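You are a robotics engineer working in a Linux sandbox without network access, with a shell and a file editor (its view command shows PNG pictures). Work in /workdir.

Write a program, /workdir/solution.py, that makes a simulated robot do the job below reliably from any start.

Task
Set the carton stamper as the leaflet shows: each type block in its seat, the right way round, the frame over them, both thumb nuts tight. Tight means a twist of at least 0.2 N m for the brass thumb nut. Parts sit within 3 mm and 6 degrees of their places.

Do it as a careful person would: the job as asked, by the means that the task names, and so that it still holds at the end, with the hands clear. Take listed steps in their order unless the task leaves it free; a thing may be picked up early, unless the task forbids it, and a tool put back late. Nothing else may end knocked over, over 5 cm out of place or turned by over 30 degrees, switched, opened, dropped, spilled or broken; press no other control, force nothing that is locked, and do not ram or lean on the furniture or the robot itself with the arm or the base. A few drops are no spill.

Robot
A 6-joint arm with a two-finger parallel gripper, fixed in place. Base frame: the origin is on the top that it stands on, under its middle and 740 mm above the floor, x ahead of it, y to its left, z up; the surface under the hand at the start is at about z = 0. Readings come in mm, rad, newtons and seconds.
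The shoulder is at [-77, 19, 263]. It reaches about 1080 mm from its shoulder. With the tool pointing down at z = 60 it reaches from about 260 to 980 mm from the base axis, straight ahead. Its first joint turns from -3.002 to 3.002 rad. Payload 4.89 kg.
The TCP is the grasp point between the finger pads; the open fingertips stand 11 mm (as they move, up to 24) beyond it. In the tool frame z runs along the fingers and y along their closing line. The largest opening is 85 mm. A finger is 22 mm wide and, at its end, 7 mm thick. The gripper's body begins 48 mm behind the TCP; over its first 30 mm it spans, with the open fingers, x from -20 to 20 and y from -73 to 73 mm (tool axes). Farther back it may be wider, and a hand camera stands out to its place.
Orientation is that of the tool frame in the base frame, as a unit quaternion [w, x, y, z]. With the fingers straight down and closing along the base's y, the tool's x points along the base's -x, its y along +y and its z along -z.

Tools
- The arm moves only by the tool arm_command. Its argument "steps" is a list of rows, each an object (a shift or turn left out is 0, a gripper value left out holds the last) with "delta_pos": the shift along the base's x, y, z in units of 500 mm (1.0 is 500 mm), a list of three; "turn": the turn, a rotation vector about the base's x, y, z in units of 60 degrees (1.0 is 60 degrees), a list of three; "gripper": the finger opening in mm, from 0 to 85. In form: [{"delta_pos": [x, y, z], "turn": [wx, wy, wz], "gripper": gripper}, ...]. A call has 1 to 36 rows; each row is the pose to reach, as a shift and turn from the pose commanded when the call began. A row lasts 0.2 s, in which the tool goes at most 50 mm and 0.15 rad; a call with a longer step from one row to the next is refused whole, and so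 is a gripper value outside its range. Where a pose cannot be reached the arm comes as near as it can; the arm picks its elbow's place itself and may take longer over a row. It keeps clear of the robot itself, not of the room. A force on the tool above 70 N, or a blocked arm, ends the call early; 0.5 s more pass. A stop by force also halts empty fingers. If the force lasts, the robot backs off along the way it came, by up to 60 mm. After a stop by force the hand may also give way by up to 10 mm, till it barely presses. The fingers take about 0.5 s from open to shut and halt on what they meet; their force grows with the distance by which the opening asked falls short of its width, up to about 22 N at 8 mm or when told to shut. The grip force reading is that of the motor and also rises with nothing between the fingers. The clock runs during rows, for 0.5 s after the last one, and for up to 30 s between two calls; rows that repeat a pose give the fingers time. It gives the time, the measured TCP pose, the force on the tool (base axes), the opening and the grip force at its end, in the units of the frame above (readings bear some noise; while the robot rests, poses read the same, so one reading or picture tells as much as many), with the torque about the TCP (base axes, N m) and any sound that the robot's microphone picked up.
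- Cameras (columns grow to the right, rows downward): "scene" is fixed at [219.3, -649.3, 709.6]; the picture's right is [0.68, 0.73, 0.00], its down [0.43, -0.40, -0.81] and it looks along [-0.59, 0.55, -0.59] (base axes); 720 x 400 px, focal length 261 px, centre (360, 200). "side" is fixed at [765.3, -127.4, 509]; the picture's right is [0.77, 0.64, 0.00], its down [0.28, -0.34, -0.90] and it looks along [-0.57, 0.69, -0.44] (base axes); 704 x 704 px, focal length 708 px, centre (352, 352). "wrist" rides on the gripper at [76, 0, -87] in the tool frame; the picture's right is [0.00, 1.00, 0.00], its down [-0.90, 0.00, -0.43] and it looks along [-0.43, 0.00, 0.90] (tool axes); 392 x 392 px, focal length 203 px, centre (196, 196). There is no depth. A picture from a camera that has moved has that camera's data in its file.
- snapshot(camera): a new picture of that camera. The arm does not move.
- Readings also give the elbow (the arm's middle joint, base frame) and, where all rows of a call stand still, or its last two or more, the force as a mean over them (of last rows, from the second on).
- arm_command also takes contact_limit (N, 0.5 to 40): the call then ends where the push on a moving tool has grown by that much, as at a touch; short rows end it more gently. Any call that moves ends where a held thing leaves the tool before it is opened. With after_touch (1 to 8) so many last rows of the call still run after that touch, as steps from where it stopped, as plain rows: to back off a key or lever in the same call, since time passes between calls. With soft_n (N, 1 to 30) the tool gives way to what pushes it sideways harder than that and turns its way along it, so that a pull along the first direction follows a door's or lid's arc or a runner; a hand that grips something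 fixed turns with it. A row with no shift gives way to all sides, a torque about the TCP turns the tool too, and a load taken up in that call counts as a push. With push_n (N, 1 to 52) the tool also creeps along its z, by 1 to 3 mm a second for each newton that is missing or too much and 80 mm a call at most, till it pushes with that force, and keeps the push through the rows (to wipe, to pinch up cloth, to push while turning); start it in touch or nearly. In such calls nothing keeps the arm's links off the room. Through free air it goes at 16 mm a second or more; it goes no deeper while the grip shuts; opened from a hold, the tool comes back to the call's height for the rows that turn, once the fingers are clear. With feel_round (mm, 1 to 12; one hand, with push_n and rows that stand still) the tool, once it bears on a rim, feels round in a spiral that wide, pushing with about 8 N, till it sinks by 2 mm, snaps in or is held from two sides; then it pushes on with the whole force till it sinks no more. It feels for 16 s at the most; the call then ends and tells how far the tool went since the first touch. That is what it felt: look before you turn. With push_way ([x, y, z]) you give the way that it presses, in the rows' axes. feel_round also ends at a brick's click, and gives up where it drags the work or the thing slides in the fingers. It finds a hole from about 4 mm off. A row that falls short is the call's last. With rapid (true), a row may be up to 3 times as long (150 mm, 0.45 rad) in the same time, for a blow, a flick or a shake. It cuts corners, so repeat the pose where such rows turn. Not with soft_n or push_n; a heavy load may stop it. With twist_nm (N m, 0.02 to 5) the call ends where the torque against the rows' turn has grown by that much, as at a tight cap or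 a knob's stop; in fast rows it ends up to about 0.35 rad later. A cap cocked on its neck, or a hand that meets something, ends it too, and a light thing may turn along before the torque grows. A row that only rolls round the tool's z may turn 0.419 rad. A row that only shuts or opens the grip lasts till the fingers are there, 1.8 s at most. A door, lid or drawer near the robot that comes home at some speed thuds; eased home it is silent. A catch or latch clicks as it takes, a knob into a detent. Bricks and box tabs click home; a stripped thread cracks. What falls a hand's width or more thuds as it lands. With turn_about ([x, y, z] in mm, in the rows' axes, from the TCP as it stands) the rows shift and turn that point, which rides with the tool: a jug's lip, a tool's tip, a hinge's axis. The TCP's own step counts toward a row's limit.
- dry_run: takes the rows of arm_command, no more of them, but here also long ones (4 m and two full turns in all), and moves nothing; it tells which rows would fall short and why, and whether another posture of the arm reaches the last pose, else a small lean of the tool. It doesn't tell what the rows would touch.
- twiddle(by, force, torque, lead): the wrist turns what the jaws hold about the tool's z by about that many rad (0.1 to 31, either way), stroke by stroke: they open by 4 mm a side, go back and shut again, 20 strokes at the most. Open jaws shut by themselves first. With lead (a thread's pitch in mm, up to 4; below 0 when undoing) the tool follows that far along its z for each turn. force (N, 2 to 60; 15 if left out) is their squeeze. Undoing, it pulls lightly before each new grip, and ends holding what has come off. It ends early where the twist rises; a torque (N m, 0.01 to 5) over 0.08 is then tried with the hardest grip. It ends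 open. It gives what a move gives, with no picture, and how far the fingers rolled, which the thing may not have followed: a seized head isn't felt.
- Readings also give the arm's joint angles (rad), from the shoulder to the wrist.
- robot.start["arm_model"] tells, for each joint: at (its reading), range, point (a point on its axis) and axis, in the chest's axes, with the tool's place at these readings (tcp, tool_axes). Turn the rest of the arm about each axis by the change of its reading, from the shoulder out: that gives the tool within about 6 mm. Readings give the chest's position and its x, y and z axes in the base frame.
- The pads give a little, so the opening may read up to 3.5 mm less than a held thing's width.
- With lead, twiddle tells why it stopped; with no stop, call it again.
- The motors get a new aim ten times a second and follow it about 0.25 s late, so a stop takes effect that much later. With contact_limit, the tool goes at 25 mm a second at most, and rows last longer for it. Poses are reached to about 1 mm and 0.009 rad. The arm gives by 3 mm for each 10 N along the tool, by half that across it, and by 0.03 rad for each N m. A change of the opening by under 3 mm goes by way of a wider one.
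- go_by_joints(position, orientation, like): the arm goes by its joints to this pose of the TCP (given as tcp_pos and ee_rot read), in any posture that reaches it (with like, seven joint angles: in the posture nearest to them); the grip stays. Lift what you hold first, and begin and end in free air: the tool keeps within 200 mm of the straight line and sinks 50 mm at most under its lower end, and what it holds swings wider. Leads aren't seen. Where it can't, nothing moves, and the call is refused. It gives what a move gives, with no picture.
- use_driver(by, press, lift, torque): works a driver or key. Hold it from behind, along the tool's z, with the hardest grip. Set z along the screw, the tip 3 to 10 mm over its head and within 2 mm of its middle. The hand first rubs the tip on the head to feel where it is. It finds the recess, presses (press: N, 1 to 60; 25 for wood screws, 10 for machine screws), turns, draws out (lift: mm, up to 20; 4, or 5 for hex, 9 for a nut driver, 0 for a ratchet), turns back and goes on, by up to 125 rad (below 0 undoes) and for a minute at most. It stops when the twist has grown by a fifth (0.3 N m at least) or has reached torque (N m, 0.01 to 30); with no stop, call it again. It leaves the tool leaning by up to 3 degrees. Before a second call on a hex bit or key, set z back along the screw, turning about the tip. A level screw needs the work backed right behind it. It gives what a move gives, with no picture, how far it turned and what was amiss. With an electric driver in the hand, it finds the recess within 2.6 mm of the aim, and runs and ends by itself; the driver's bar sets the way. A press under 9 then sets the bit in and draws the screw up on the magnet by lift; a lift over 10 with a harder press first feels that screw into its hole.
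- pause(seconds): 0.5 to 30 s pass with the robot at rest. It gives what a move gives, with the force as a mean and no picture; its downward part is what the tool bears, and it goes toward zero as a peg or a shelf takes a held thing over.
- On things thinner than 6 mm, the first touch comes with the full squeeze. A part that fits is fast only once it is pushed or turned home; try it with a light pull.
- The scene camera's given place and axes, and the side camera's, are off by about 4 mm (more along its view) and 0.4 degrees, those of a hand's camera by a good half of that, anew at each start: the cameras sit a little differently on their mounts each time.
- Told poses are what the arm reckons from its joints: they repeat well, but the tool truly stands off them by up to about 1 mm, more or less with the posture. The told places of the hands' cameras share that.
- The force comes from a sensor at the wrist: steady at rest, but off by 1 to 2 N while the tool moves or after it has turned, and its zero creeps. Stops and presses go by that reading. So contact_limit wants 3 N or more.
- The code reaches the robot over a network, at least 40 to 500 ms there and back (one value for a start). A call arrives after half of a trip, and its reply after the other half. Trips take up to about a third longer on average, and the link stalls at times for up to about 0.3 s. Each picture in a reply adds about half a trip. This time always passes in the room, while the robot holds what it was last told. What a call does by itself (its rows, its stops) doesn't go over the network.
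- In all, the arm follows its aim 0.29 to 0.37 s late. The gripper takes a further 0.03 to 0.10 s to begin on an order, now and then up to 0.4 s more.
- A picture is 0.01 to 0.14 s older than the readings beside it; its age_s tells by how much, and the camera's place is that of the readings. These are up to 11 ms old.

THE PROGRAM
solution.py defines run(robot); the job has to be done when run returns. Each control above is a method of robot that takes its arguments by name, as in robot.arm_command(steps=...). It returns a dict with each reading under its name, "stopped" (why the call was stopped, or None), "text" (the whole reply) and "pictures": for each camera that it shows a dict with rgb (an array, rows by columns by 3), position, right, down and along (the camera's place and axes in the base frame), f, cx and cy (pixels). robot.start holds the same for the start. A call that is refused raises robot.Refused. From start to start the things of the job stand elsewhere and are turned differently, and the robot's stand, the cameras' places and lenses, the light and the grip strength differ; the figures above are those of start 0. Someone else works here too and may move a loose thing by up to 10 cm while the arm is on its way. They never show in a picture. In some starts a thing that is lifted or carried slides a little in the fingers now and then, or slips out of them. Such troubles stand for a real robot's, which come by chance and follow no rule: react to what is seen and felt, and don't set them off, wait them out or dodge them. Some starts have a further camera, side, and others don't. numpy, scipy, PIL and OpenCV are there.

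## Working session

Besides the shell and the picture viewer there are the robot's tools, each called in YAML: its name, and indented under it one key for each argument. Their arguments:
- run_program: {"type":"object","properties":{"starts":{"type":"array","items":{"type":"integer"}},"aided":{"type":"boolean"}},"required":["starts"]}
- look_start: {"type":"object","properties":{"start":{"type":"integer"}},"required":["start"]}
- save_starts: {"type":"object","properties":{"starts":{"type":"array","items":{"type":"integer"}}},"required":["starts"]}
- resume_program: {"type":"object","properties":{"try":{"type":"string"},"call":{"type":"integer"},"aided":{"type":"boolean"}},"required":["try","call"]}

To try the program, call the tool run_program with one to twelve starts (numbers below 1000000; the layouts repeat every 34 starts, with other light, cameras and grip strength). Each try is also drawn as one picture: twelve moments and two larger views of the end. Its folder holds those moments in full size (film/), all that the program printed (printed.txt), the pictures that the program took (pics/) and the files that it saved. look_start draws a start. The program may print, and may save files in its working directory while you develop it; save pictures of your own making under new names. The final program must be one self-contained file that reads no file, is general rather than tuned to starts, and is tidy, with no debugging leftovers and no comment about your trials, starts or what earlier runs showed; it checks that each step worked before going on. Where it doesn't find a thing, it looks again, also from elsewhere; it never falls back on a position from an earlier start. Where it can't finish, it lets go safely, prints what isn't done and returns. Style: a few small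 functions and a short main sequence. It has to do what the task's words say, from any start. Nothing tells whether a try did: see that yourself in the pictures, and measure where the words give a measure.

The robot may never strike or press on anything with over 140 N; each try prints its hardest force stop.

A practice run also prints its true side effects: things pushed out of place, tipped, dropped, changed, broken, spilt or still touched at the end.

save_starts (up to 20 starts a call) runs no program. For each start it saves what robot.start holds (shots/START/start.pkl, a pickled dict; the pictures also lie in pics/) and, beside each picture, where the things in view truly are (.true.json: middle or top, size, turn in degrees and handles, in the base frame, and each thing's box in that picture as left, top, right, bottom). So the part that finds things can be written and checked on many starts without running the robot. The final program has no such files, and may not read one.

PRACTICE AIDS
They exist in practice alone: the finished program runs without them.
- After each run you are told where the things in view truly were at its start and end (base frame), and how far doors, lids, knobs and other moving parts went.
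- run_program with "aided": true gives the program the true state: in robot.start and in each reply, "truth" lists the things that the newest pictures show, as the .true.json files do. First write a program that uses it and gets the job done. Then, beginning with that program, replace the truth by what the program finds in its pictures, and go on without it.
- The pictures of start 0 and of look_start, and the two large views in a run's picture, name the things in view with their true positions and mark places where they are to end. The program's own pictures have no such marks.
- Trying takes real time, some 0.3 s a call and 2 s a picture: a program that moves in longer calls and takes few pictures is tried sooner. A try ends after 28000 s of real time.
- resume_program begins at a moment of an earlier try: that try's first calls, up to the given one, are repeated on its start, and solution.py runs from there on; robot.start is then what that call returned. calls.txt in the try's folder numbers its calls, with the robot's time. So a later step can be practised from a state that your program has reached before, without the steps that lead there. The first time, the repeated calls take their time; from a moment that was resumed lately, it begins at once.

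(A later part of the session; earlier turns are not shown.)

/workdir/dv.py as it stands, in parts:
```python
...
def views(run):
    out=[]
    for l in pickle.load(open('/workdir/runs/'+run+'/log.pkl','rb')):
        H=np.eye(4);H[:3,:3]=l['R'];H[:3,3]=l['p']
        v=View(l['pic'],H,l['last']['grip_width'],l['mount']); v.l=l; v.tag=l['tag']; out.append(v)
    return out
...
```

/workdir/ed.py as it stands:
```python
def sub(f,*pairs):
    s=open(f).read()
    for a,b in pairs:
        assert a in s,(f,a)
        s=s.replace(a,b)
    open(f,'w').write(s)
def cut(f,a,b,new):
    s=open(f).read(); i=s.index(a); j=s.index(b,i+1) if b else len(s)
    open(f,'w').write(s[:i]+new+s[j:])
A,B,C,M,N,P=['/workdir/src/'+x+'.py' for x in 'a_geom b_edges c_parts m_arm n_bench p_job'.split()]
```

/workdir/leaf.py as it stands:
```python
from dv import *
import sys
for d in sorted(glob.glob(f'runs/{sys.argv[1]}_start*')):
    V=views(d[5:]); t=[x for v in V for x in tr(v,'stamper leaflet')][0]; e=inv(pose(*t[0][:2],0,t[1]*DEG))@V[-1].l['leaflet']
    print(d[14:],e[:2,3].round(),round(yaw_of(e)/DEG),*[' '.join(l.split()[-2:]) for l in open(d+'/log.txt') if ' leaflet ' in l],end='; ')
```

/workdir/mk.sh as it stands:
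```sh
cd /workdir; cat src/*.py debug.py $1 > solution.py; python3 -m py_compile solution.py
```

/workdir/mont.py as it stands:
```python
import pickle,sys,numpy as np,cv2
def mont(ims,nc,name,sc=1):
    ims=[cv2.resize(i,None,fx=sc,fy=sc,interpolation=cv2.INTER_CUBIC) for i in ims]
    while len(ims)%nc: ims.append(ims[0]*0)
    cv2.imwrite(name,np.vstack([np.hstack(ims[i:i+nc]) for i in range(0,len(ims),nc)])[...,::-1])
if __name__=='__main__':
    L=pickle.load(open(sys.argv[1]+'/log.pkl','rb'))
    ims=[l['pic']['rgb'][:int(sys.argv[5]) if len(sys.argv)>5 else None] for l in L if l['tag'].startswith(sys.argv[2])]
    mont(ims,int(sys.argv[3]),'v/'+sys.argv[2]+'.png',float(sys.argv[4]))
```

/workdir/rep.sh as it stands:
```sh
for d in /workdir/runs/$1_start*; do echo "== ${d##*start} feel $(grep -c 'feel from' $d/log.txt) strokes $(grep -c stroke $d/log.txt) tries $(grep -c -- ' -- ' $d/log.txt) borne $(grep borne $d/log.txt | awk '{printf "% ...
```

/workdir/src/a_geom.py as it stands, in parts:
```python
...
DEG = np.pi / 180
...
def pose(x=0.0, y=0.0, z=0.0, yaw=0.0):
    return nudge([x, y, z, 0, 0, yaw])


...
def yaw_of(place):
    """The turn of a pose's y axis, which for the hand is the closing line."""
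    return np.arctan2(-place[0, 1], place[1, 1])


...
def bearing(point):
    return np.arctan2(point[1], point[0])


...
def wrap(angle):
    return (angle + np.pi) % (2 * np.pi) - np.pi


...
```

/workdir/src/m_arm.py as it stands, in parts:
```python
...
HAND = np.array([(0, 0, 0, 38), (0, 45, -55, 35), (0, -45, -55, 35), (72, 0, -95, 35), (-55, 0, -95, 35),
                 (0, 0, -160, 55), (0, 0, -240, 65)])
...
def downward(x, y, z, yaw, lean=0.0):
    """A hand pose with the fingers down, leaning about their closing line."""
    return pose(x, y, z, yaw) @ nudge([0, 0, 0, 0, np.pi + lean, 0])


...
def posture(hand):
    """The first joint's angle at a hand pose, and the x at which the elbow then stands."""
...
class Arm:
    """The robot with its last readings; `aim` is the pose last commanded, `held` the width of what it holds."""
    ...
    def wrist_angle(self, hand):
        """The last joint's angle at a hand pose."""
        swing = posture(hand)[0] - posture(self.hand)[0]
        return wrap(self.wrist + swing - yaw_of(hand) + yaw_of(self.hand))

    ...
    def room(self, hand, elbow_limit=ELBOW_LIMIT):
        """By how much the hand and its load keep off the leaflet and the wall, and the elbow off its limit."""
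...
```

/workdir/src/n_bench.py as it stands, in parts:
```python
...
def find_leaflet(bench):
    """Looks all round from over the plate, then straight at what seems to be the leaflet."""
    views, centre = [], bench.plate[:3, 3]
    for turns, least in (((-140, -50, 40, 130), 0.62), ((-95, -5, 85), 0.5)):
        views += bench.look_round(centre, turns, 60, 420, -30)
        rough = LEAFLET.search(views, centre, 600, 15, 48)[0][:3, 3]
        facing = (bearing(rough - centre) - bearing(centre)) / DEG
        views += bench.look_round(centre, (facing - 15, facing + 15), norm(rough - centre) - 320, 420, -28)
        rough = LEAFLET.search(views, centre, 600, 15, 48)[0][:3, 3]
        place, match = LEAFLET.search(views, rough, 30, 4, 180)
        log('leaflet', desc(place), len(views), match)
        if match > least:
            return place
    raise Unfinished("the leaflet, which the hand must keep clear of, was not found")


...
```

run_program:
  starts: [55,37,38,39,43,46]
  aided: true

```text
start 55: the program ran to its end; ended at 1629 s after 1111 calls; force stops 0; side effects: none; picture: runs/046_start55/film.png
truly, at the start (base frame, mm): steel stamp plate middle [377.0, 492.0, 19.0], turned -180.0 degrees; arrows block middle [14.0, 752.0, 16.0], turned 72.0 degrees; letter t block middle [254.0, 664.0, 21.0], turned 90.0 degrees; letter o block middle [188.0, 616.0, 21.0], turned 90.0 degrees; letter l block middle [188.0, 760.0, 21.0], turned 90.0 degrees; figure five block middle [335.0, 659.0, 16.0], turned 152.0 degrees; figure three block middle [168.0, 714.0, 21.0], turned 170.0 degrees; figure seven block middle [254.0, 760.0, 21.0], turned 90.0 degrees; figure two block middle [133.0, 648.0, 21.0], turned -165.0 degrees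; figure four block middle [233.0, 717.0, 21.0], turned 96.0 degrees; silver clamping frame middle [160.0, 210.0, 27.0], turned 90.0 degrees; brass thumb nut middle [244.0, 177.0, 15.0], turned 76.0 degrees; brass thumb nut middle [398.0, 294.0, 7.0], turned 99.0 degrees
truly, at the end (base frame, mm): steel stamp plate middle [377.0, 492.0, 19.0], turned 180.0 degrees; arrows block middle [420.0, 465.0, 28.0], turned 180.0 degrees; letter t block middle [377.0, 466.0, 28.0], turned 180.0 degrees; letter o block middle [348.0, 466.0, 28.0], turned 0.0 degrees; letter l block middle [319.0, 466.0, 28.0], turned 180.0 degrees; figure five block middle [434.0, 518.0, 28.0], turned 180.0 degrees; figure three block middle [406.0, 518.0, 28.0], turned 180.0 degrees; figure seven block middle [377.0, 518.0, 28.0], turned -180.0 degrees; figure two block middle [347.0, 518.0, 28.0], turned 180.0 degrees; figure four block middle [319.0, 519.0, 28.0], turned 180.0 degrees; silver clamping frame middle [378.0, 491.0, 30.0], turned 0.0 degrees; brass thumb nut middle [466.0, 492.0, 32.0], turned 11.0 degrees; brass thumb nut middle [288.0, 492.0, 32.0], turned -49.0 degrees; figure one block middle [188.0, 664.0, 21.0], turned 90.0 degrees
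The stamper is set.

start 37: the program ran to its end; ended at 1424 s after 903 calls; force stops 0; side effects: none; picture: runs/046_start37/film.png
truly, at the start (base frame, mm): steel stamp plate middle [183.0, 438.0, 19.0], turned 156.0 degrees; arrows block middle [124.0, 736.0, 21.0], turned 90.0 degrees; letter t block middle [256.0, 664.0, 21.0], turned 90.0 degrees; letter o block middle [190.0, 616.0, 21.0], turned 90.0 degrees; letter l block middle [190.0, 760.0, 21.0], turned 90.0 degrees; figure five block middle [342.0, 625.0, 16.0], turned 145.0 degrees; figure three block middle [190.0, 712.0, 21.0], turned 90.0 degrees; figure seven block middle [413.0, 749.0, 16.0], turned -154.0 degrees; figure two block middle [124.0, 616.0, 21.0], turned 90.0 degrees; figure four block middle [237.0, 708.0, 21.0], turned 5.0 degrees; silver clamping frame middle [162.0, 210.0, 27.0], turned 90.0 degrees; brass thumb nut middle [355.0, 162.0, 7.0], turned 65.0 degrees; brass thumb nut middle [272.0, 293.0, 15.0], turned -163.0 degrees; figure one block middle [190.0, 664.0, 21.0], turned 90.0 degrees; wooden type tray middle [190.0, 688.0, 6.0], turned 90.0 degrees; carton stamper leaflet middle [-98.0, 426.0, 133.0], turned 99.0 degrees
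truly, at the end (base frame, mm): steel stamp plate middle [182.0, 437.0, 19.0], turned 157.0 degrees; arrows block middle [212.0, 396.0, 28.0], turned 157.0 degrees; letter t block middle [172.0, 413.0, 28.0], turned 157.0 degrees; letter o block middle [145.0, 424.0, 28.0], turned 157.0 degrees; letter l block middle [120.0, 435.0, 28.0], turned 157.0 degrees; figure five block middle [246.0, 438.0, 28.0], turned 157.0 degrees; figure three block middle [219.0, 449.0, 28.0], turned 157.0 degrees; figure seven block middle [192.0, 460.0, 28.0], turned 157.0 degrees; figure two block middle [166.0, 472.0, 28.0], turned 157.0 degrees; figure four block middle [139.0, 483.0, 28.0], turned 157.0 degrees; silver clamping frame middle [182.0, 437.0, 30.0], turned 158.0 degrees; brass thumb nut middle [100.0, 471.0, 32.0], turned -129.0 degrees; brass thumb nut middle [265.0, 402.0, 32.0], turned 16.0 degrees; figure one block middle [190.0, 664.0, 21.0], turned 90.0 degrees; wooden type tray middle [190.0, 688.0, 6.0], turned 90.0 degrees; wooden parts board middle [200.0, 210.0, 9.0], turned 90.0 degrees
The stamper is set.

start 38: the program ran to its end; ended at 1364 s after 916 calls; force stops 0; side effects: none; picture: runs/046_start38/film.png
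truly, at the start (base frame, mm): steel stamp plate middle [217.0, 452.0, 19.0], turned 94.0 degrees; arrows block middle [75.0, 805.0, 16.0], turned -137.0 degrees; letter t block middle [263.0, 670.0, 21.0], turned 82.0 degrees; letter o block middle [191.0, 632.0, 21.0], turned 82.0 degrees; letter l block middle [203.0, 780.0, 21.0], turned -174.0 degrees; figure five block middle [256.0, 622.0, 21.0], turned 82.0 degrees; figure three block middle [144.0, 749.0, 21.0], turned 8.0 degrees; figure seven block middle [276.0, 765.0, 21.0], turned 82.0 degrees; figure two block middle [67.0, 529.0, 16.0], turned 94.0 degrees; figure four block middle [270.0, 717.0, 21.0], turned 82.0 degrees; silver clamping frame middle [158.0, 195.0, 27.0], turned 88.0 degrees; brass thumb nut middle [400.0, 308.0, 7.0], turned 44.0 degrees; brass thumb nut middle [344.0, 262.0, 7.0], turned 176.0 degrees; carton stamper leaflet middle [-92.0, 402.0, 133.0], turned 92.0 degrees
truly, at the end (base frame, mm): steel stamp plate middle [216.0, 452.0, 19.0], turned 95.0 degrees; arrows block middle [193.0, 407.0, 28.0], turned 95.0 degrees; letter t block middle [190.0, 450.0, 28.0], turned 94.0 degrees; letter o block middle [187.0, 479.0, 28.0], turned -85.0 degrees; letter l block middle [186.0, 507.0, 28.0], turned 95.0 degrees; figure five block middle [246.0, 396.0, 28.0], turned 94.0 degrees; figure three block middle [244.0, 424.0, 28.0], turned 95.0 degrees; figure seven block middle [241.0, 454.0, 28.0], turned 95.0 degrees; figure two block middle [239.0, 483.0, 28.0], turned 95.0 degrees; figure four block middle [237.0, 511.0, 28.0], turned 95.0 degrees; silver clamping frame middle [216.0, 451.0, 30.0], turned 95.0 degrees; brass thumb nut middle [209.0, 540.0, 32.0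], turned 134.0 degrees; brass thumb nut middle [223.0, 363.0, 32.0], turned -91.0 degrees; figure one block middle [198.0, 679.0, 21.0], turned 82.0 degrees; wooden parts board middle [196.0, 194.0, 9.0], turned 88.0 degrees; wooden type tray middle [201.0, 703.0, 6.0], turned 82.0 degrees
The stamper is set.

start 39: the program ran to its end; ended at 1535 s after 915 calls; force stops 0; side effects: none; picture: runs/046_start39/film.png
truly, at the start (base frame, mm): steel stamp plate middle [255.0, 439.0, 19.0], turned 159.0 degrees; arrows block middle [26.0, 759.0, 16.0], turned 101.0 degrees; letter t block middle [256.0, 664.0, 21.0], turned 90.0 degrees; letter o block middle [190.0, 616.0, 21.0], turned 90.0 degrees; letter l block middle [190.0, 760.0, 21.0], turned 90.0 degrees; figure five block middle [375.0, 625.0, 16.0], turned 4.0 degrees; figure three block middle [144.0, 740.0, 21.0], turned 3.0 degrees; figure seven block middle [256.0, 760.0, 21.0], turned 90.0 degrees; figure two block middle [110.0, 637.0, 21.0], turned -108.0 degrees; figure four block middle [256.0, 712.0, 21.0], turned 90.0 degrees; silver clamping frame middle [166.0, 199.0, 27.0], turned 90.0 degrees; brass thumb nut middle [409.0, 362.0, 7.0], turned 0.0 degrees; brass thumb nut middle [266.0, 269.0, 15.0], turned -90.0 degrees; figure one block middle [190.0, 664.0, 21.0], turned 90.0 degrees; wooden type tray middle [190.0, 688.0, 6.0], turned 90.0 degrees
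truly, at the end (base frame, mm): steel stamp plate middle [254.0, 437.0, 19.0], turned 159.0 degrees; arrows block middle [284.0, 397.0, 28.0], turned 159.0 degrees; letter t block middle [244.0, 413.0, 28.0], turned 159.0 degrees; letter o block middle [217.0, 424.0, 28.0], turned 158.0 degrees; letter l block middle [191.0, 435.0, 28.0], turned 159.0 degrees; figure five block middle [317.0, 440.0, 28.0], turned 159.0 degrees; figure three block middle [291.0, 451.0, 28.0], turned 159.0 degrees; figure seven block middle [263.0, 461.0, 28.0], turned 159.0 degrees; figure two block middle [236.0, 472.0, 28.0], turned 159.0 degrees; figure four block middle [210.0, 483.0, 28.0], turned 159.0 degrees; silver clamping frame middle [253.0, 438.0, 30.0], turned 159.0 degrees; brass thumb nut middle [171.0, 470.0, 32.0], turned -27.0 degrees; brass thumb nut middle [337.0, 405.0, 32.0], turned -115.0 degrees; figure one block middle [190.0, 664.0, 21.0], turned 90.0 degrees; wooden type tray middle [190.0, 688.0, 6.0], turned 90.0 degrees; wooden parts board middle [204.0, 199.0, 9.0], turned 90.0 degrees
The stamper is set.

start 43: the program ran to its end; ended at 1277 s after 929 calls; force stops 0; side effects: none; picture: runs/046_start43/film.png
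truly, at the start (base frame, mm): steel stamp plate middle [221.0, 432.0, 19.0], turned 170.0 degrees; arrows block middle [124.0, 736.0, 21.0], turned 90.0 degrees; letter t block middle [256.0, 664.0, 21.0], turned 90.0 degrees; letter o block middle [167.0, 563.0, 16.0], turned -179.0 degrees; letter l block middle [190.0, 760.0, 21.0], turned 90.0 degrees; figure five block middle [256.0, 616.0, 21.0], turned 90.0 degrees; figure three block middle [190.0, 712.0, 21.0], turned 90.0 degrees; figure seven block middle [268.0, 738.0, 21.0], turned -151.0 degrees; figure two block middle [70.0, 560.0, 16.0], turned 109.0 degrees; figure four block middle [388.0, 708.0, 16.0], turned -180.0 degrees; silver clamping frame middle [162.0, 210.0, 27.0], turned 90.0 degrees; brass thumb nut middle [396.0, 174.0, 7.0], turned -122.0 degrees; brass thumb nut middle [400.0, 332.0, 7.0], turned -92.0 degrees; figure one block middle [190.0, 664.0, 21.0], turned 90.0 degrees; wooden type tray middle [190.0, 688.0, 6.0], turned 90.0 degrees
truly, at the end (base frame, mm): steel stamp plate middle [220.0, 432.0, 19.0], turned 170.0 degrees; arrows block middle [258.0, 399.0, 28.0], turned 170.0 degrees; letter t block middle [216.0, 407.0, 28.0], turned 170.0 degrees; letter o block middle [187.0, 411.0, 28.0], turned -10.0 degrees; letter l block middle [159.0, 416.0, 28.0], turned 170.0 degrees; figure five block middle [282.0, 448.0, 28.0], turned 169.0 degrees; figure three block middle [254.0, 452.0, 28.0], turned 170.0 degrees; figure seven block middle [225.0, 457.0, 28.0], turned 170.0 degrees; figure two block middle [196.0, 462.0, 28.0], turned 170.0 degrees; figure four block middle [168.0, 467.0, 28.0], turned 170.0 degrees; silver clamping frame middle [220.0, 432.0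, 30.0], turned 171.0 degrees; brass thumb nut middle [132.0, 447.0, 32.0], turned -121.0 degrees; brass thumb nut middle [308.0, 417.0, 32.0], turned -106.0 degrees; figure one block middle [190.0, 664.0, 21.0], turned 90.0 degrees; wooden type tray middle [190.0, 688.0, 6.0], turned 90.0 degrees; wooden parts board middle [200.0, 210.0, 9.0], turned 90.0 degrees
The stamper is set.

start 46: the program ran to its end; ended at 1308 s after 928 calls; force stops 0; side effects: none; picture: runs/046_start46/film.png
truly, at the start (base frame, mm): steel stamp plate middle [271.0, 457.0, 19.0], turned -98.0 degrees; arrows block middle [124.0, 736.0, 21.0], turned 90.0 degrees; letter t block middle [452.0, 566.0, 16.0], turned -36.0 degrees; letter o block middle [190.0, 616.0, 21.0], turned 90.0 degrees; letter l block middle [190.0, 760.0, 21.0], turned 90.0 degrees; figure five block middle [256.0, 616.0, 21.0], turned 90.0 degrees; figure three block middle [190.0, 712.0, 21.0], turned 90.0 degrees; figure seven block middle [239.0, 736.0, 21.0], turned -164.0 degrees; figure two block middle [155.0, 454.0, 16.0], turned -13.0 degrees; figure four block middle [372.0, 714.0, 16.0], turned -61.0 degrees; silver clamping frame middle [156.0, 203.0, 27.0], turned 97.0 degrees; brass thumb nut middle [383.0, 200.0, 7.0], turned 5.0 degrees; brass thumb nut middle [240.0, 310.0, 15.0], turned 16.0 degrees; carton stamper leaflet middle [-62.0, 399.0, 133.0], turned 95.0 degrees
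truly, at the end (base frame, mm): steel stamp plate middle [271.0, 456.0, 19.0], turned -98.0 degrees; arrows block middle [303.0, 495.0, 28.0], turned -98.0 degrees; letter t block middle [296.0, 453.0, 28.0], turned -98.0 degrees; letter o block middle [293.0, 424.0, 28.0], turned -98.0 degrees; letter l block middle [288.0, 395.0, 28.0], turned -98.0 degrees; figure five block middle [253.0, 517.0, 28.0], turned -98.0 degrees; figure three block middle [249.0, 488.0, 28.0], turned -98.0 degrees; figure seven block middle [245.0, 459.0, 28.0], turned -98.0 degrees; figure two block middle [241.0, 431.0, 28.0], turned -98.0 degrees; figure four block middle [237.0, 403.0, 28.0], turned -98.0 degrees; silver clamping frame middle [272.0, 456.0, 30.0], turned 82.0 degrees; brass thumb nut middle [259.0, 368.0, 32.0], turned 85.0 degrees; brass thumb nut middle [284.0, 544.0, 32.0], turned -13.0 degrees; figure one block middle [190.0, 664.0, 21.0], turned 90.0 degrees; wooden type tray middle [190.0, 688.0, 6.0], turned 90.0 degrees; thermal printer middle [190.0, 975.0, 68.0], turned 90.0 degrees
The stamper is set.
```

```bash
cd /workdir && sh rep.sh 046 110; python3 leaf.py 046
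```

```text
== 37 feel 1 strokes 102 tries 15 borne 0.34 0.34 0.24 0.27 0.35 0.33  grip 26.40 left 2.92 
== 38 feel 4 strokes 100 tries 15 borne 0.32 0.37 0.35 0.28 0.31 0.35 0.35  grip 26.80 left 6.45 
== 39 feel 2 strokes 103 tries 15 borne 0.34 0.28 0.34 0.34 0.30 0.34 0.34  grip 29.90 left 3.79 
== 43 feel 1 strokes 100 tries 15 borne 0.33 0.34 0.23 0.32 0.34  grip 23.60 left 5.36 
== 46 feel 3 strokes 104 tries 15 borne 0.31 0.40 0.28 0.39 0.41  grip 45.10 left 3.29 
== 55 feel 6 strokes 100 tries 18 borne 0.30 0.32 0.37 0.13 0.36 0.34  grip 31.90 left 6.19 
157s v33 !! slipped L [318.8 467.3 92.3] y0.1 p0.2 r179.9
349s v57 !! set aside [449.2 364. 44.6] y127.8 p30.1 r-179.9 98.04
1276s v166 !! set aside [387.6 351.1 29.7] y132.6 p-11.0 r-179.9 0.00
37 [-2.  0.] -1 3 0.52 7 0.84; 38 [-2. 11.] 0 6 0.84; 39 [5. 9.] 0 6 0.89; 43 [3. 2.] -2 3 0.46 7 0.87; 46 [4. 5.] -1 6 0.89; 55 [ 3. -2.] 1 6 0.82; 
```

```bash
cd /workdir && python3 - <<'E'
from dv import *
for s in (37,43): print([(round(yaw_of(v.hand)/DEG),v.hand[:2,3].round().tolist()) for v in views(f'046_start{s}') if v.tag=='find_leaflet'])
a=Arm.__new__(Arm); a.leaflet=None; a.bulk=HAND; h=downward(0,474,350,0); a.hand=a.aim=h; a.wrist=wrap(posture(h)[0])
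for R in (0,580):
  for c in ((183,438),(140,494),(160,445),(387,472)):
    c=np.array(c,float); c*=max(1,R/norm(c))
    H=[pose(*c,0,bearing(c)+t*DEG)@downward(60,0,420,0,-30*DEG) for t in (-140,-50,40,130,-95,-5,85)]
    print(R,c.round(),[(round(a.room(h,-98)),round(float(a.wrist_angle(h)),1)) for h in H])
E
```

```text
[(-73, [200.0, 378.0]), (-57, [106.0, 552.0]), (-27, [58.0, 498.0]), (-27, [236.0, 407.0]), (152, [130.0, 464.0]), (168, [217.0, 428.0]), (-162, [216.0, 446.0])]
[(-77, [233.0, 371.0]), (-53, [245.0, 395.0]), (-23, [259.0, 412.0]), (-32, [271.0, 397.0]), (148, [169.0, 462.0]), (168, [224.0, 429.0]), (-162, [224.0, 431.0])]
0 [183. 438.] [(36, 2.4), (-4, 0.8), (-17, -1.0), (39, -2.5), (18, 1.6), (-22, -0.1), (13, -1.8)]
0 [140. 494.] [(44, 2.4), (15, 0.8), (10, -1.0), (53, -2.5), (30, 1.6), (4, -0.1), (33, -1.8)]
0 [160. 445.] [(33, 2.4), (-2, 0.8), (-16, -1.0), (36, -2.5), (17, 1.6), (-20, -0.1), (11, -1.8)]
0 [387. 472.] [(142, 2.4), (84, 0.8), (92, -0.9), (158, -2.5), (111, 1.6), (73, -0.1), (129, -1.7)]
580 [224. 535.] [(82, 2.4), (44, 0.8), (49, -0.9), (97, -2.5), (61, 1.6), (37, -0.1), (77, -1.7)]
580 [158. 558.] [(65, 2.4), (37, 0.8), (43, -0.9), (81, -2.5), (49, 1.6), (32, -0.1), (65, -1.7)]
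580 [196. 546.] [(75, 2.4), (41, 0.8), (47, -0.9), (91, -2.5), (56, 1.6), (35, -0.1), (72, -1.7)]
580 [387. 472.] [(142, 2.4), (84, 0.8), (92, -0.9), (158, -2.5), (111, 1.6), (73, -0.1), (129, -1.7)]
```

```bash
cd /workdir && python3 - <<'E'
from ed import *
sub(N,('''    """Looks all round from over the plate, then straight at what seems to be the leaflet."""
    views, centre = [], bench.plate[:3, 3]
''','''    """Looks all round from high over the bench, then straight at what seems to be the leaflet."""
    views, centre = [], bench.plate[:3, 3] * max(1, 580 / norm(bench.plate[:3, 3]))
'''))
E
sh mk.sh; cp -r src old/src_047
```

```text
(no output)
```

run_program:
  starts: [67,49,50,51,71,76]
  aided: true

```text
start 67: the program ran to its end; ended at 1383 s after 1068 calls; force stops 0; side effects: none; picture: runs/047_start67/film.png
truly, at the start (base frame, mm): steel stamp plate middle [140.0, 494.0, 19.0], turned 135.0 degrees; arrows block middle [157.0, 756.0, 16.0], turned 53.0 degrees; letter t block middle [297.0, 571.0, 21.0], turned 45.0 degrees; letter o block middle [216.0, 584.0, 21.0], turned 45.0 degrees; letter l block middle [318.0, 686.0, 21.0], turned 45.0 degrees; figure five block middle [263.0, 537.0, 21.0], turned 45.0 degrees; figure three block middle [255.0, 678.0, 21.0], turned 79.0 degrees; figure seven block middle [365.0, 639.0, 21.0], turned 45.0 degrees; figure two block middle [192.0, 652.0, 21.0], turned 125.0 degrees; figure four block middle [331.0, 605.0, 21.0], turned 45.0 degrees; silver clamping frame middle [-123.0, 287.0, 27.0], turned 70.0 degrees; brass thumb nut middle [22.0, 257.0, 7.0], turned 41.0 degrees; brass thumb nut middle [89.0, 362.0, 7.0], turned 120.0 degrees; figure one block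 middle [250.0, 618.0, 21.0], turned 45.0 degrees; wooden type tray middle [267.0, 635.0, 6.0], turned 45.0 degrees
truly, at the end (base frame, mm): steel stamp plate middle [140.0, 494.0, 19.0], turned 134.0 degrees; arrows block middle [152.0, 445.0, 28.0], turned 135.0 degrees; letter t block middle [122.0, 476.0, 28.0], turned 134.0 degrees; letter o block middle [102.0, 497.0, 28.0], turned -46.0 degrees; letter l block middle [81.0, 517.0, 28.0], turned 134.0 degrees; figure five block middle [199.0, 471.0, 28.0], turned 134.0 degrees; figure three block middle [179.0, 491.0, 28.0], turned 134.0 degrees; figure seven block middle [159.0, 512.0, 28.0], turned 134.0 degrees; figure two block middle [138.0, 533.0, 28.0], turned 134.0 degrees; figure four block middle [119.0, 553.0, 28.0], turned 134.0 degrees; silver clamping frame middle [141.0, 493.0, 30.0], turned 135.0 degrees; brass thumb nut middle [203.0, 430.0, 32.0], turned 136.0 degrees; brass thumb nut middle [78.0, 558.0, 32.0], turned -141.0 degrees; figure one block middle [250.0, 618.0, 21.0], turned 45.0 degrees; wooden type tray middle [267.0, 635.0, 6.0], turned 45.0 degrees; thermal printer middle [470.0, 838.0, 68.0], turned 45.0 degrees
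The stamper is set.

start 49: the program ran to its end; ended at 1569 s after 977 calls; force stops 0; side effects: none; picture: runs/047_start49/film.png
truly, at the start (base frame, mm): steel stamp plate middle [221.0, 451.0, 19.0], turned 93.0 degrees; arrows block middle [117.0, 711.0, 21.0], turned 117.0 degrees; letter t block middle [373.0, 654.0, 16.0], turned -149.0 degrees; letter o block middle [175.0, 612.0, 21.0], turned 88.0 degrees; letter l block middle [220.0, 757.0, 21.0], turned -1.0 degrees; figure five block middle [249.0, 602.0, 21.0], turned -108.0 degrees; figure three block middle [179.0, 708.0, 21.0], turned 88.0 degrees; figure seven block middle [390.0, 772.0, 16.0], turned -29.0 degrees; figure two block middle [99.0, 623.0, 21.0], turned 103.0 degrees; figure four block middle [245.0, 706.0, 21.0], turned 88.0 degrees; silver clamping frame middle [164.0, 200.0, 27.0], turned 94.0 degrees; brass thumb nut middle [269.0, 145.0, 15.0], turned 167.0 degrees; brass thumb nut middle [397.0, 314.0, 7.0], turned -44.0 degrees; wooden parts board middle [202.0, 202.0, 9.0], turned 94.0 degrees
truly, at the end (base frame, mm): steel stamp plate middle [219.0, 450.0, 19.0], turned 94.0 degrees; arrows block middle [196.0, 405.0, 28.0], turned 94.0 degrees; letter t block middle [193.0, 449.0, 28.0], turned 94.0 degrees; letter o block middle [192.0, 478.0, 28.0], turned -87.0 degrees; letter l block middle [190.0, 506.0, 28.0], turned 93.0 degrees; figure five block middle [249.0, 394.0, 28.0], turned 94.0 degrees; figure three block middle [247.0, 423.0, 28.0], turned 93.0 degrees; figure seven block middle [245.0, 451.0, 28.0], turned 93.0 degrees; figure two block middle [243.0, 480.0, 28.0], turned 93.0 degrees; figure four block middle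 [242.0, 509.0, 28.0], turned 93.0 degrees; silver clamping frame middle [219.0, 450.0, 30.0], turned 94.0 degrees; brass thumb nut middle [225.0, 361.0, 32.0], turned 55.0 degrees; brass thumb nut middle [214.0, 539.0, 32.0], turned 43.0 degrees; wooden parts board middle [202.0, 202.0, 9.0], turned 94.0 degrees; figure one block middle [177.0, 660.0, 21.0], turned 88.0 degrees; wooden type tray middle [178.0, 684.0, 6.0], turned 88.0 degrees
The stamper is set.

start 50: the program ran to its end; ended at 1339 s after 946 calls; force stops 0; side effects: none; picture: runs/047_start50/film.png
truly, at the start (base frame, mm): steel stamp plate middle [191.0, 458.0, 19.0], turned 93.0 degrees; arrows block middle [119.0, 749.0, 21.0], turned 88.0 degrees; letter t block middle [259.0, 668.0, 21.0], turned 132.0 degrees; letter o block middle [181.0, 627.0, 21.0], turned 88.0 degrees; letter l block middle [186.0, 771.0, 21.0], turned 88.0 degrees; figure five block middle [352.0, 601.0, 16.0], turned 41.0 degrees; figure three block middle [184.0, 723.0, 21.0], turned 88.0 degrees; figure seven block middle [252.0, 769.0, 21.0], turned 88.0 degrees; figure two block middle [107.0, 626.0, 21.0], turned 125.0 degrees; figure four block middle [250.0, 721.0, 21.0], turned 88.0 degrees; silver clamping frame middle [163.0, 205.0, 27.0], turned 83.0 degrees; brass thumb nut middle [354.0, 179.0, 7.0], turned -36.0 degrees; brass thumb nut middle [378.0, 370.0, 7.0], turned -162.0 degrees; figure one block middle [183.0, 675.0, 21.0], turned 88.0 degrees; wooden type tray middle [184.0, 699.0, 6.0], turned 88.0 degrees; carton stamper leaflet middle [-62.0, 428.0, 133.0], turned 89.0 degrees
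truly, at the end (base frame, mm): steel stamp plate middle [191.0, 458.0, 19.0], turned 93.0 degrees; arrows block middle [168.0, 413.0, 28.0], turned 94.0 degrees; letter t block middle [165.0, 456.0, 28.0], turned 93.0 degrees; letter o block middle [164.0, 485.0, 28.0], turned -87.0 degrees; letter l block middle [162.0, 514.0, 28.0], turned 93.0 degrees; figure five block middle [220.0, 401.0, 28.0], turned 93.0 degrees; figure three block middle [218.0, 430.0, 28.0], turned 93.0 degrees; figure seven block middle [216.0, 459.0, 28.0], turned 93.0 degrees; figure two block middle [215.0, 488.0, 28.0], turned 93.0 degrees; figure four block middle [214.0, 516.0, 28.0], turned 93.0 degrees; silver clamping frame middle [191.0, 458.0, 30.0], turned 94.0 degrees; brass thumb nut middle [196.0, 369.0, 32.0], turned -93.0 degrees; brass thumb nut middle [186.0, 546.0, 32.0], turned -82.0 degrees; wooden parts board middle [200.0, 200.0, 9.0], turned 83.0 degrees; figure one block middle [183.0, 675.0, 21.0], turned 88.0 degrees; wooden type tray middle [184.0, 699.0, 6.0], turned 88.0 degrees
The stamper is set.

start 51: the program ran to its end; ended at 1294 s after 937 calls; force stops 0; side effects: none; picture: runs/047_start51/film.png
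truly, at the start (base frame, mm): steel stamp plate middle [317.0, 452.0, 19.0], turned 83.0 degrees; arrows block middle [124.0, 736.0, 21.0], turned 90.0 degrees; letter t block middle [256.0, 664.0, 21.0], turned 90.0 degrees; letter o block middle [183.0, 513.0, 16.0], turned 12.0 degrees; letter l block middle [190.0, 760.0, 21.0], turned 90.0 degrees; figure five block middle [256.0, 616.0, 21.0], turned 90.0 degrees; figure three block middle [190.0, 712.0, 21.0], turned 90.0 degrees; figure seven block middle [256.0, 760.0, 21.0], turned 90.0 degrees; figure two block middle [65.0, 587.0, 16.0], turned -12.0 degrees; figure four block middle [256.0, 712.0, 21.0], turned 90.0 degrees; silver clamping frame middle [162.0, 214.0, 27.0], turned 84.0 degrees; brass thumb nut middle [386.0, 291.0, 7.0], turned 50.0 degrees; brass thumb nut middle [339.0, 210.0, 7.0], turned -4.0 degrees
truly, at the end (base frame, mm): steel stamp plate middle [315.0, 451.0, 19.0], turned 84.0 degrees; arrows block middle [285.0, 411.0, 28.0], turned 84.0 degrees; letter t block middle [289.0, 454.0, 28.0], turned 84.0 degrees; letter o block middle [292.0, 482.0, 28.0], turned -97.0 degrees; letter l block middle [296.0, 511.0, 28.0], turned 83.0 degrees; figure five block middle [334.0, 391.0, 28.0], turned 84.0 degrees; figure three block middle [337.0, 419.0, 28.0], turned 84.0 degrees; figure seven block middle [340.0, 448.0, 28.0], turned 83.0 degrees; figure two block middle [344.0, 477.0, 28.0], turned 83.0 degrees; figure four block middle [347.0, 505.0, 28.0], turned 84.0 degrees; silver clamping frame middle [316.0, 451.0, 30.0], turned 84.0 degrees; brass thumb nut middle [325.0, 539.0, 32.0], turned 123.0 degrees; brass thumb nut middle [305.0, 362.0, 32.0], turned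 -69.0 degrees; wooden parts board middle [200.0, 210.0, 9.0], turned 84.0 degrees; figure one block middle [190.0, 664.0, 21.0], turned 90.0 degrees
The stamper is set.

start 71: the program ran to its end; ended at 1238 s after 911 calls; force stops 0; side effects: none; picture: runs/047_start71/film.png
truly, at the start (base frame, mm): steel stamp plate middle [183.0, 438.0, 19.0], turned 156.0 degrees; arrows block middle [124.0, 736.0, 21.0], turned 90.0 degrees; letter t block middle [256.0, 664.0, 21.0], turned 90.0 degrees; letter o block middle [190.0, 616.0, 21.0], turned 90.0 degrees; letter l block middle [190.0, 760.0, 21.0], turned 90.0 degrees; figure five block middle [342.0, 625.0, 16.0], turned 145.0 degrees; figure three block middle [190.0, 712.0, 21.0], turned 90.0 degrees; figure seven block middle [413.0, 749.0, 16.0], turned -154.0 degrees; figure two block middle [124.0, 616.0, 21.0], turned 90.0 degrees; figure four block middle [237.0, 708.0, 21.0], turned 5.0 degrees; silver clamping frame middle [162.0, 210.0, 27.0], turned 90.0 degrees; brass thumb nut middle [355.0, 162.0, 7.0], turned 65.0 degrees; brass thumb nut middle [272.0, 293.0, 15.0], turned -163.0 degrees; carton stamper leaflet middle [-98.0, 426.0, 133.0], turned 99.0 degrees; figure one block middle [190.0, 664.0, 21.0], turned 90.0 degrees; wooden type tray middle [190.0, 688.0, 6.0], turned 90.0 degrees
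truly, at the end (base frame, mm): steel stamp plate middle [182.0, 436.0, 19.0], turned 157.0 degrees; arrows block middle [211.0, 395.0, 28.0], turned 157.0 degrees; letter t block middle [171.0, 412.0, 28.0], turned 157.0 degrees; letter o block middle [146.0, 424.0, 28.0], turned -23.0 degrees; letter l block middle [119.0, 435.0, 28.0], turned 157.0 degrees; figure five block middle [245.0, 437.0, 28.0], turned 157.0 degrees; figure three block middle [219.0, 448.0, 28.0], turned 157.0 degrees; figure seven block middle [192.0, 460.0, 28.0], turned 157.0 degrees; figure two block middle [166.0, 472.0, 28.0], turned 157.0 degrees; figure four block middle [139.0, 483.0, 28.0], turned 157.0 degrees; silver clamping frame middle [182.0, 437.0, 30.0], turned 157.0 degrees; brass thumb nut middle [264.0, 401.0, 32.0], turned 50.0 degrees; brass thumb nut middle [100.0, 471.0, 32.0], turned -162.0 degrees; figure one block middle [190.0, 664.0, 21.0], turned 90.0 degrees; wooden type tray middle [190.0, 688.0, 6.0], turned 90.0 degrees; wooden parts board middle [200.0, 210.0, 9.0], turned 90.0 degrees
The stamper is set.

start 76: the program ran to its end; ended at 1533 s after 922 calls; force stops 0; side effects: none; picture: runs/047_start76/film.png
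truly, at the start (base frame, mm): steel stamp plate middle [159.0, 445.0, 19.0], turned -80.0 degrees; arrows block middle [123.0, 736.0, 21.0], turned 90.0 degrees; letter t block middle [255.0, 664.0, 21.0], turned 90.0 degrees; letter o block middle [236.0, 617.0, 21.0], turned 3.0 degrees; letter l block middle [240.0, 727.0, 21.0], turned -163.0 degrees; figure five block middle [340.0, 505.0, 16.0], turned 171.0 degrees; figure three block middle [189.0, 712.0, 21.0], turned 90.0 degrees; figure seven block middle [340.0, 737.0, 16.0], turned -126.0 degrees; figure two block middle [133.0, 644.0, 21.0], turned 180.0 degrees; figure four block middle [325.0, 679.0, 16.0], turned 72.0 degrees; silver clamping frame middle [156.0, 206.0, 27.0], turned 89.0 degrees; brass thumb nut middle [383.0, 166.0, 7.0], turned -77.0 degrees; brass thumb nut middle [378.0, 411.0, 7.0], turned -89.0 degrees
truly, at the end (base frame, mm): steel stamp plate middle [157.0, 444.0, 19.0], turned -79.0 degrees; arrows block middle [175.0, 491.0, 28.0], turned -79.0 degrees; letter t block middle [182.0, 448.0, 28.0], turned -79.0 degrees; letter o block middle [187.0, 420.0, 28.0], turned -79.0 degrees; letter l block middle [192.0, 392.0, 28.0], turned -79.0 degrees; figure five block middle [121.0, 496.0, 28.0], turned -79.0 degrees; figure three block middle [126.0, 467.0, 28.0], turned -79.0 degrees; figure seven block middle [131.0, 439.0, 28.0], turned -79.0 degrees; figure two block middle [137.0, 411.0, 28.0], turned -79.0 degrees; figure four block middle [142.0, 382.0, 28.0], turned -79.0 degrees; silver clamping frame middle [157.0, 444.0, 30.0], turned 101.0 degrees; brass thumb nut middle [140.0, 531.0, 32.0], turned -127.0 degrees; brass thumb nut middle [173.0, 356.0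, 32.0], turned 7.0 degrees; figure one block middle [189.0, 664.0, 21.0], turned 90.0 degrees; wooden type tray middle [189.0, 688.0, 6.0], turned 90.0 degrees; carton stamper leaflet middle [-94.0, 407.0, 133.0], turned 92.0 degrees
The stamper is set.
```

```bash
cd /workdir && sh rep.sh 047 110; python3 leaf.py 047
```

```text
== 49 feel 1 strokes 99 tries 16 borne 0.29 0.38 0.35 0.32 0.37  grip 24.10 left 6.00 
1186s v139 !! set aside [ 85.9 456.6 30.7] y170.4 p-11.2 r179.9 0.00
== 50 feel 1 strokes 99 tries 16 borne 0.38 0.38 0.32 0.28 0.39 0.41  grip 36.20 left 0.57 
270s v46 !! slipped arrows [119.7 742. 91.3] y-91.6 p0.0 r-180.0
== 51 feel 0 strokes 101 tries 16 borne 0.30 0.33 0.32 0.37 0.39  grip 33.80 left 3.61 
434s v80 !! block gone 5
== 67 feel 0 strokes 100 tries 17 borne 0.25 0.25 0.34 0.30 0.28 0.23 0.28 0.29 0.30  grip 21.60 left 1.33 
108s v27 !! block gone L
1004s v144 !! set aside [ -1.8 429.3 32.6] y-0.5 p-10.9 r179.9 0.00
== 71 feel 2 strokes 100 tries 15 borne 0.27 0.38 0.31 0.11 0.37 0.38  grip 27.40 left 3.62 
== 76 feel 1 strokes 99 tries 16 borne 0.31 0.32 0.37 0.30 0.31 0.31  grip 41.50 left 3.68 
454s v62 !! block gone 7
49 [2. 5.] 0 6 0.90; 50 [2. 4.] -1 6 0.90; 51 [-1.  4.] -2 6 0.85; 67 [-2.  2.] -1 6 0.88; 71 [4. 9.] 1 6 0.91; 76 [-2. 11.] 0 6 0.87; 
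```

```bash
cd /workdir && cat > final.sh <<'E'
cd /workdir
cat src/*.py | grep -vE '^\s*(if match > 0.5: )?(log|dbg)\(' | python3 -c "import sys; print(sys.stdin.read().rstrip())" > solution.py
python3 -m py_compile solution.py && wc solution.py; grep -nE '\b(dbg|desc|truth|last\[)|[^.]\blog\(' solution.py; awk 'length>120{print FNR": "$0}' solution.py
E
sh final.sh; python3 - <<'E'
import ast,re,builtins
s=open('/workdir/solution.py').read(); t=ast.parse(s)
names=[n.name for n in ast.walk(t) if isinstance(n,(ast.FunctionDef,ast.ClassDef))]+[n.id for b in t.body if isinstance(b,ast.Assign) for x in b.targets for n in ast.walk(x) if isinstance(n,ast.Name)]+[a.asname or a.name for n in t.body if isinstance(n,(ast.Import,ast.ImportFrom)) for a in n.names]
print('unused',[n for n in names if len(re.findall(r'\b'+n+r'\b',s))<2])
F=[n for n in ast.walk(t) if isinstance(n,ast.FunctionDef)]
print('nodoc',[n.name for n in F if not ast.get_docstring(n) and n.end_lineno-n.lineno>2])
print('long',[(n.name,n.end_lineno-n.lineno+1) for n in F if n.end_lineno-n.lineno>17], len(F))
E
```

```text
 1342  8368 63125 solution.py
693:         return self.look_from(pose(*centre[:2], 0, bearing(centre) + turn * DEG) @ downward(out, 0, height, 0, lean * DEG)
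929:     place, match = best((place, share + FRAME_OUTLINE.fit(views, place, [0.2, 0.2, 0, 0, 0, 0])[1]) for place, share in fits)
1144:         starts = [arm.hand @ inv(hold) @ tab @ nudge([0, 0, z, 0, pitch * DEG, 0]) for z in (0, -5) for pitch in (0, 8, -8, 16, -16)]
unused []
nodoc ['printed_paper', 'let_go', 'run', '__init__', 'correlation', '__init__', '__init__', 'note', 'grip', '__init__', 'look', 'errors', 'at']
long [('match_edges', 19), ('measure_nut', 19), ('set_block', 19), ('lower_frame', 19), ('screw_down', 22), ('search', 19)] 139
```

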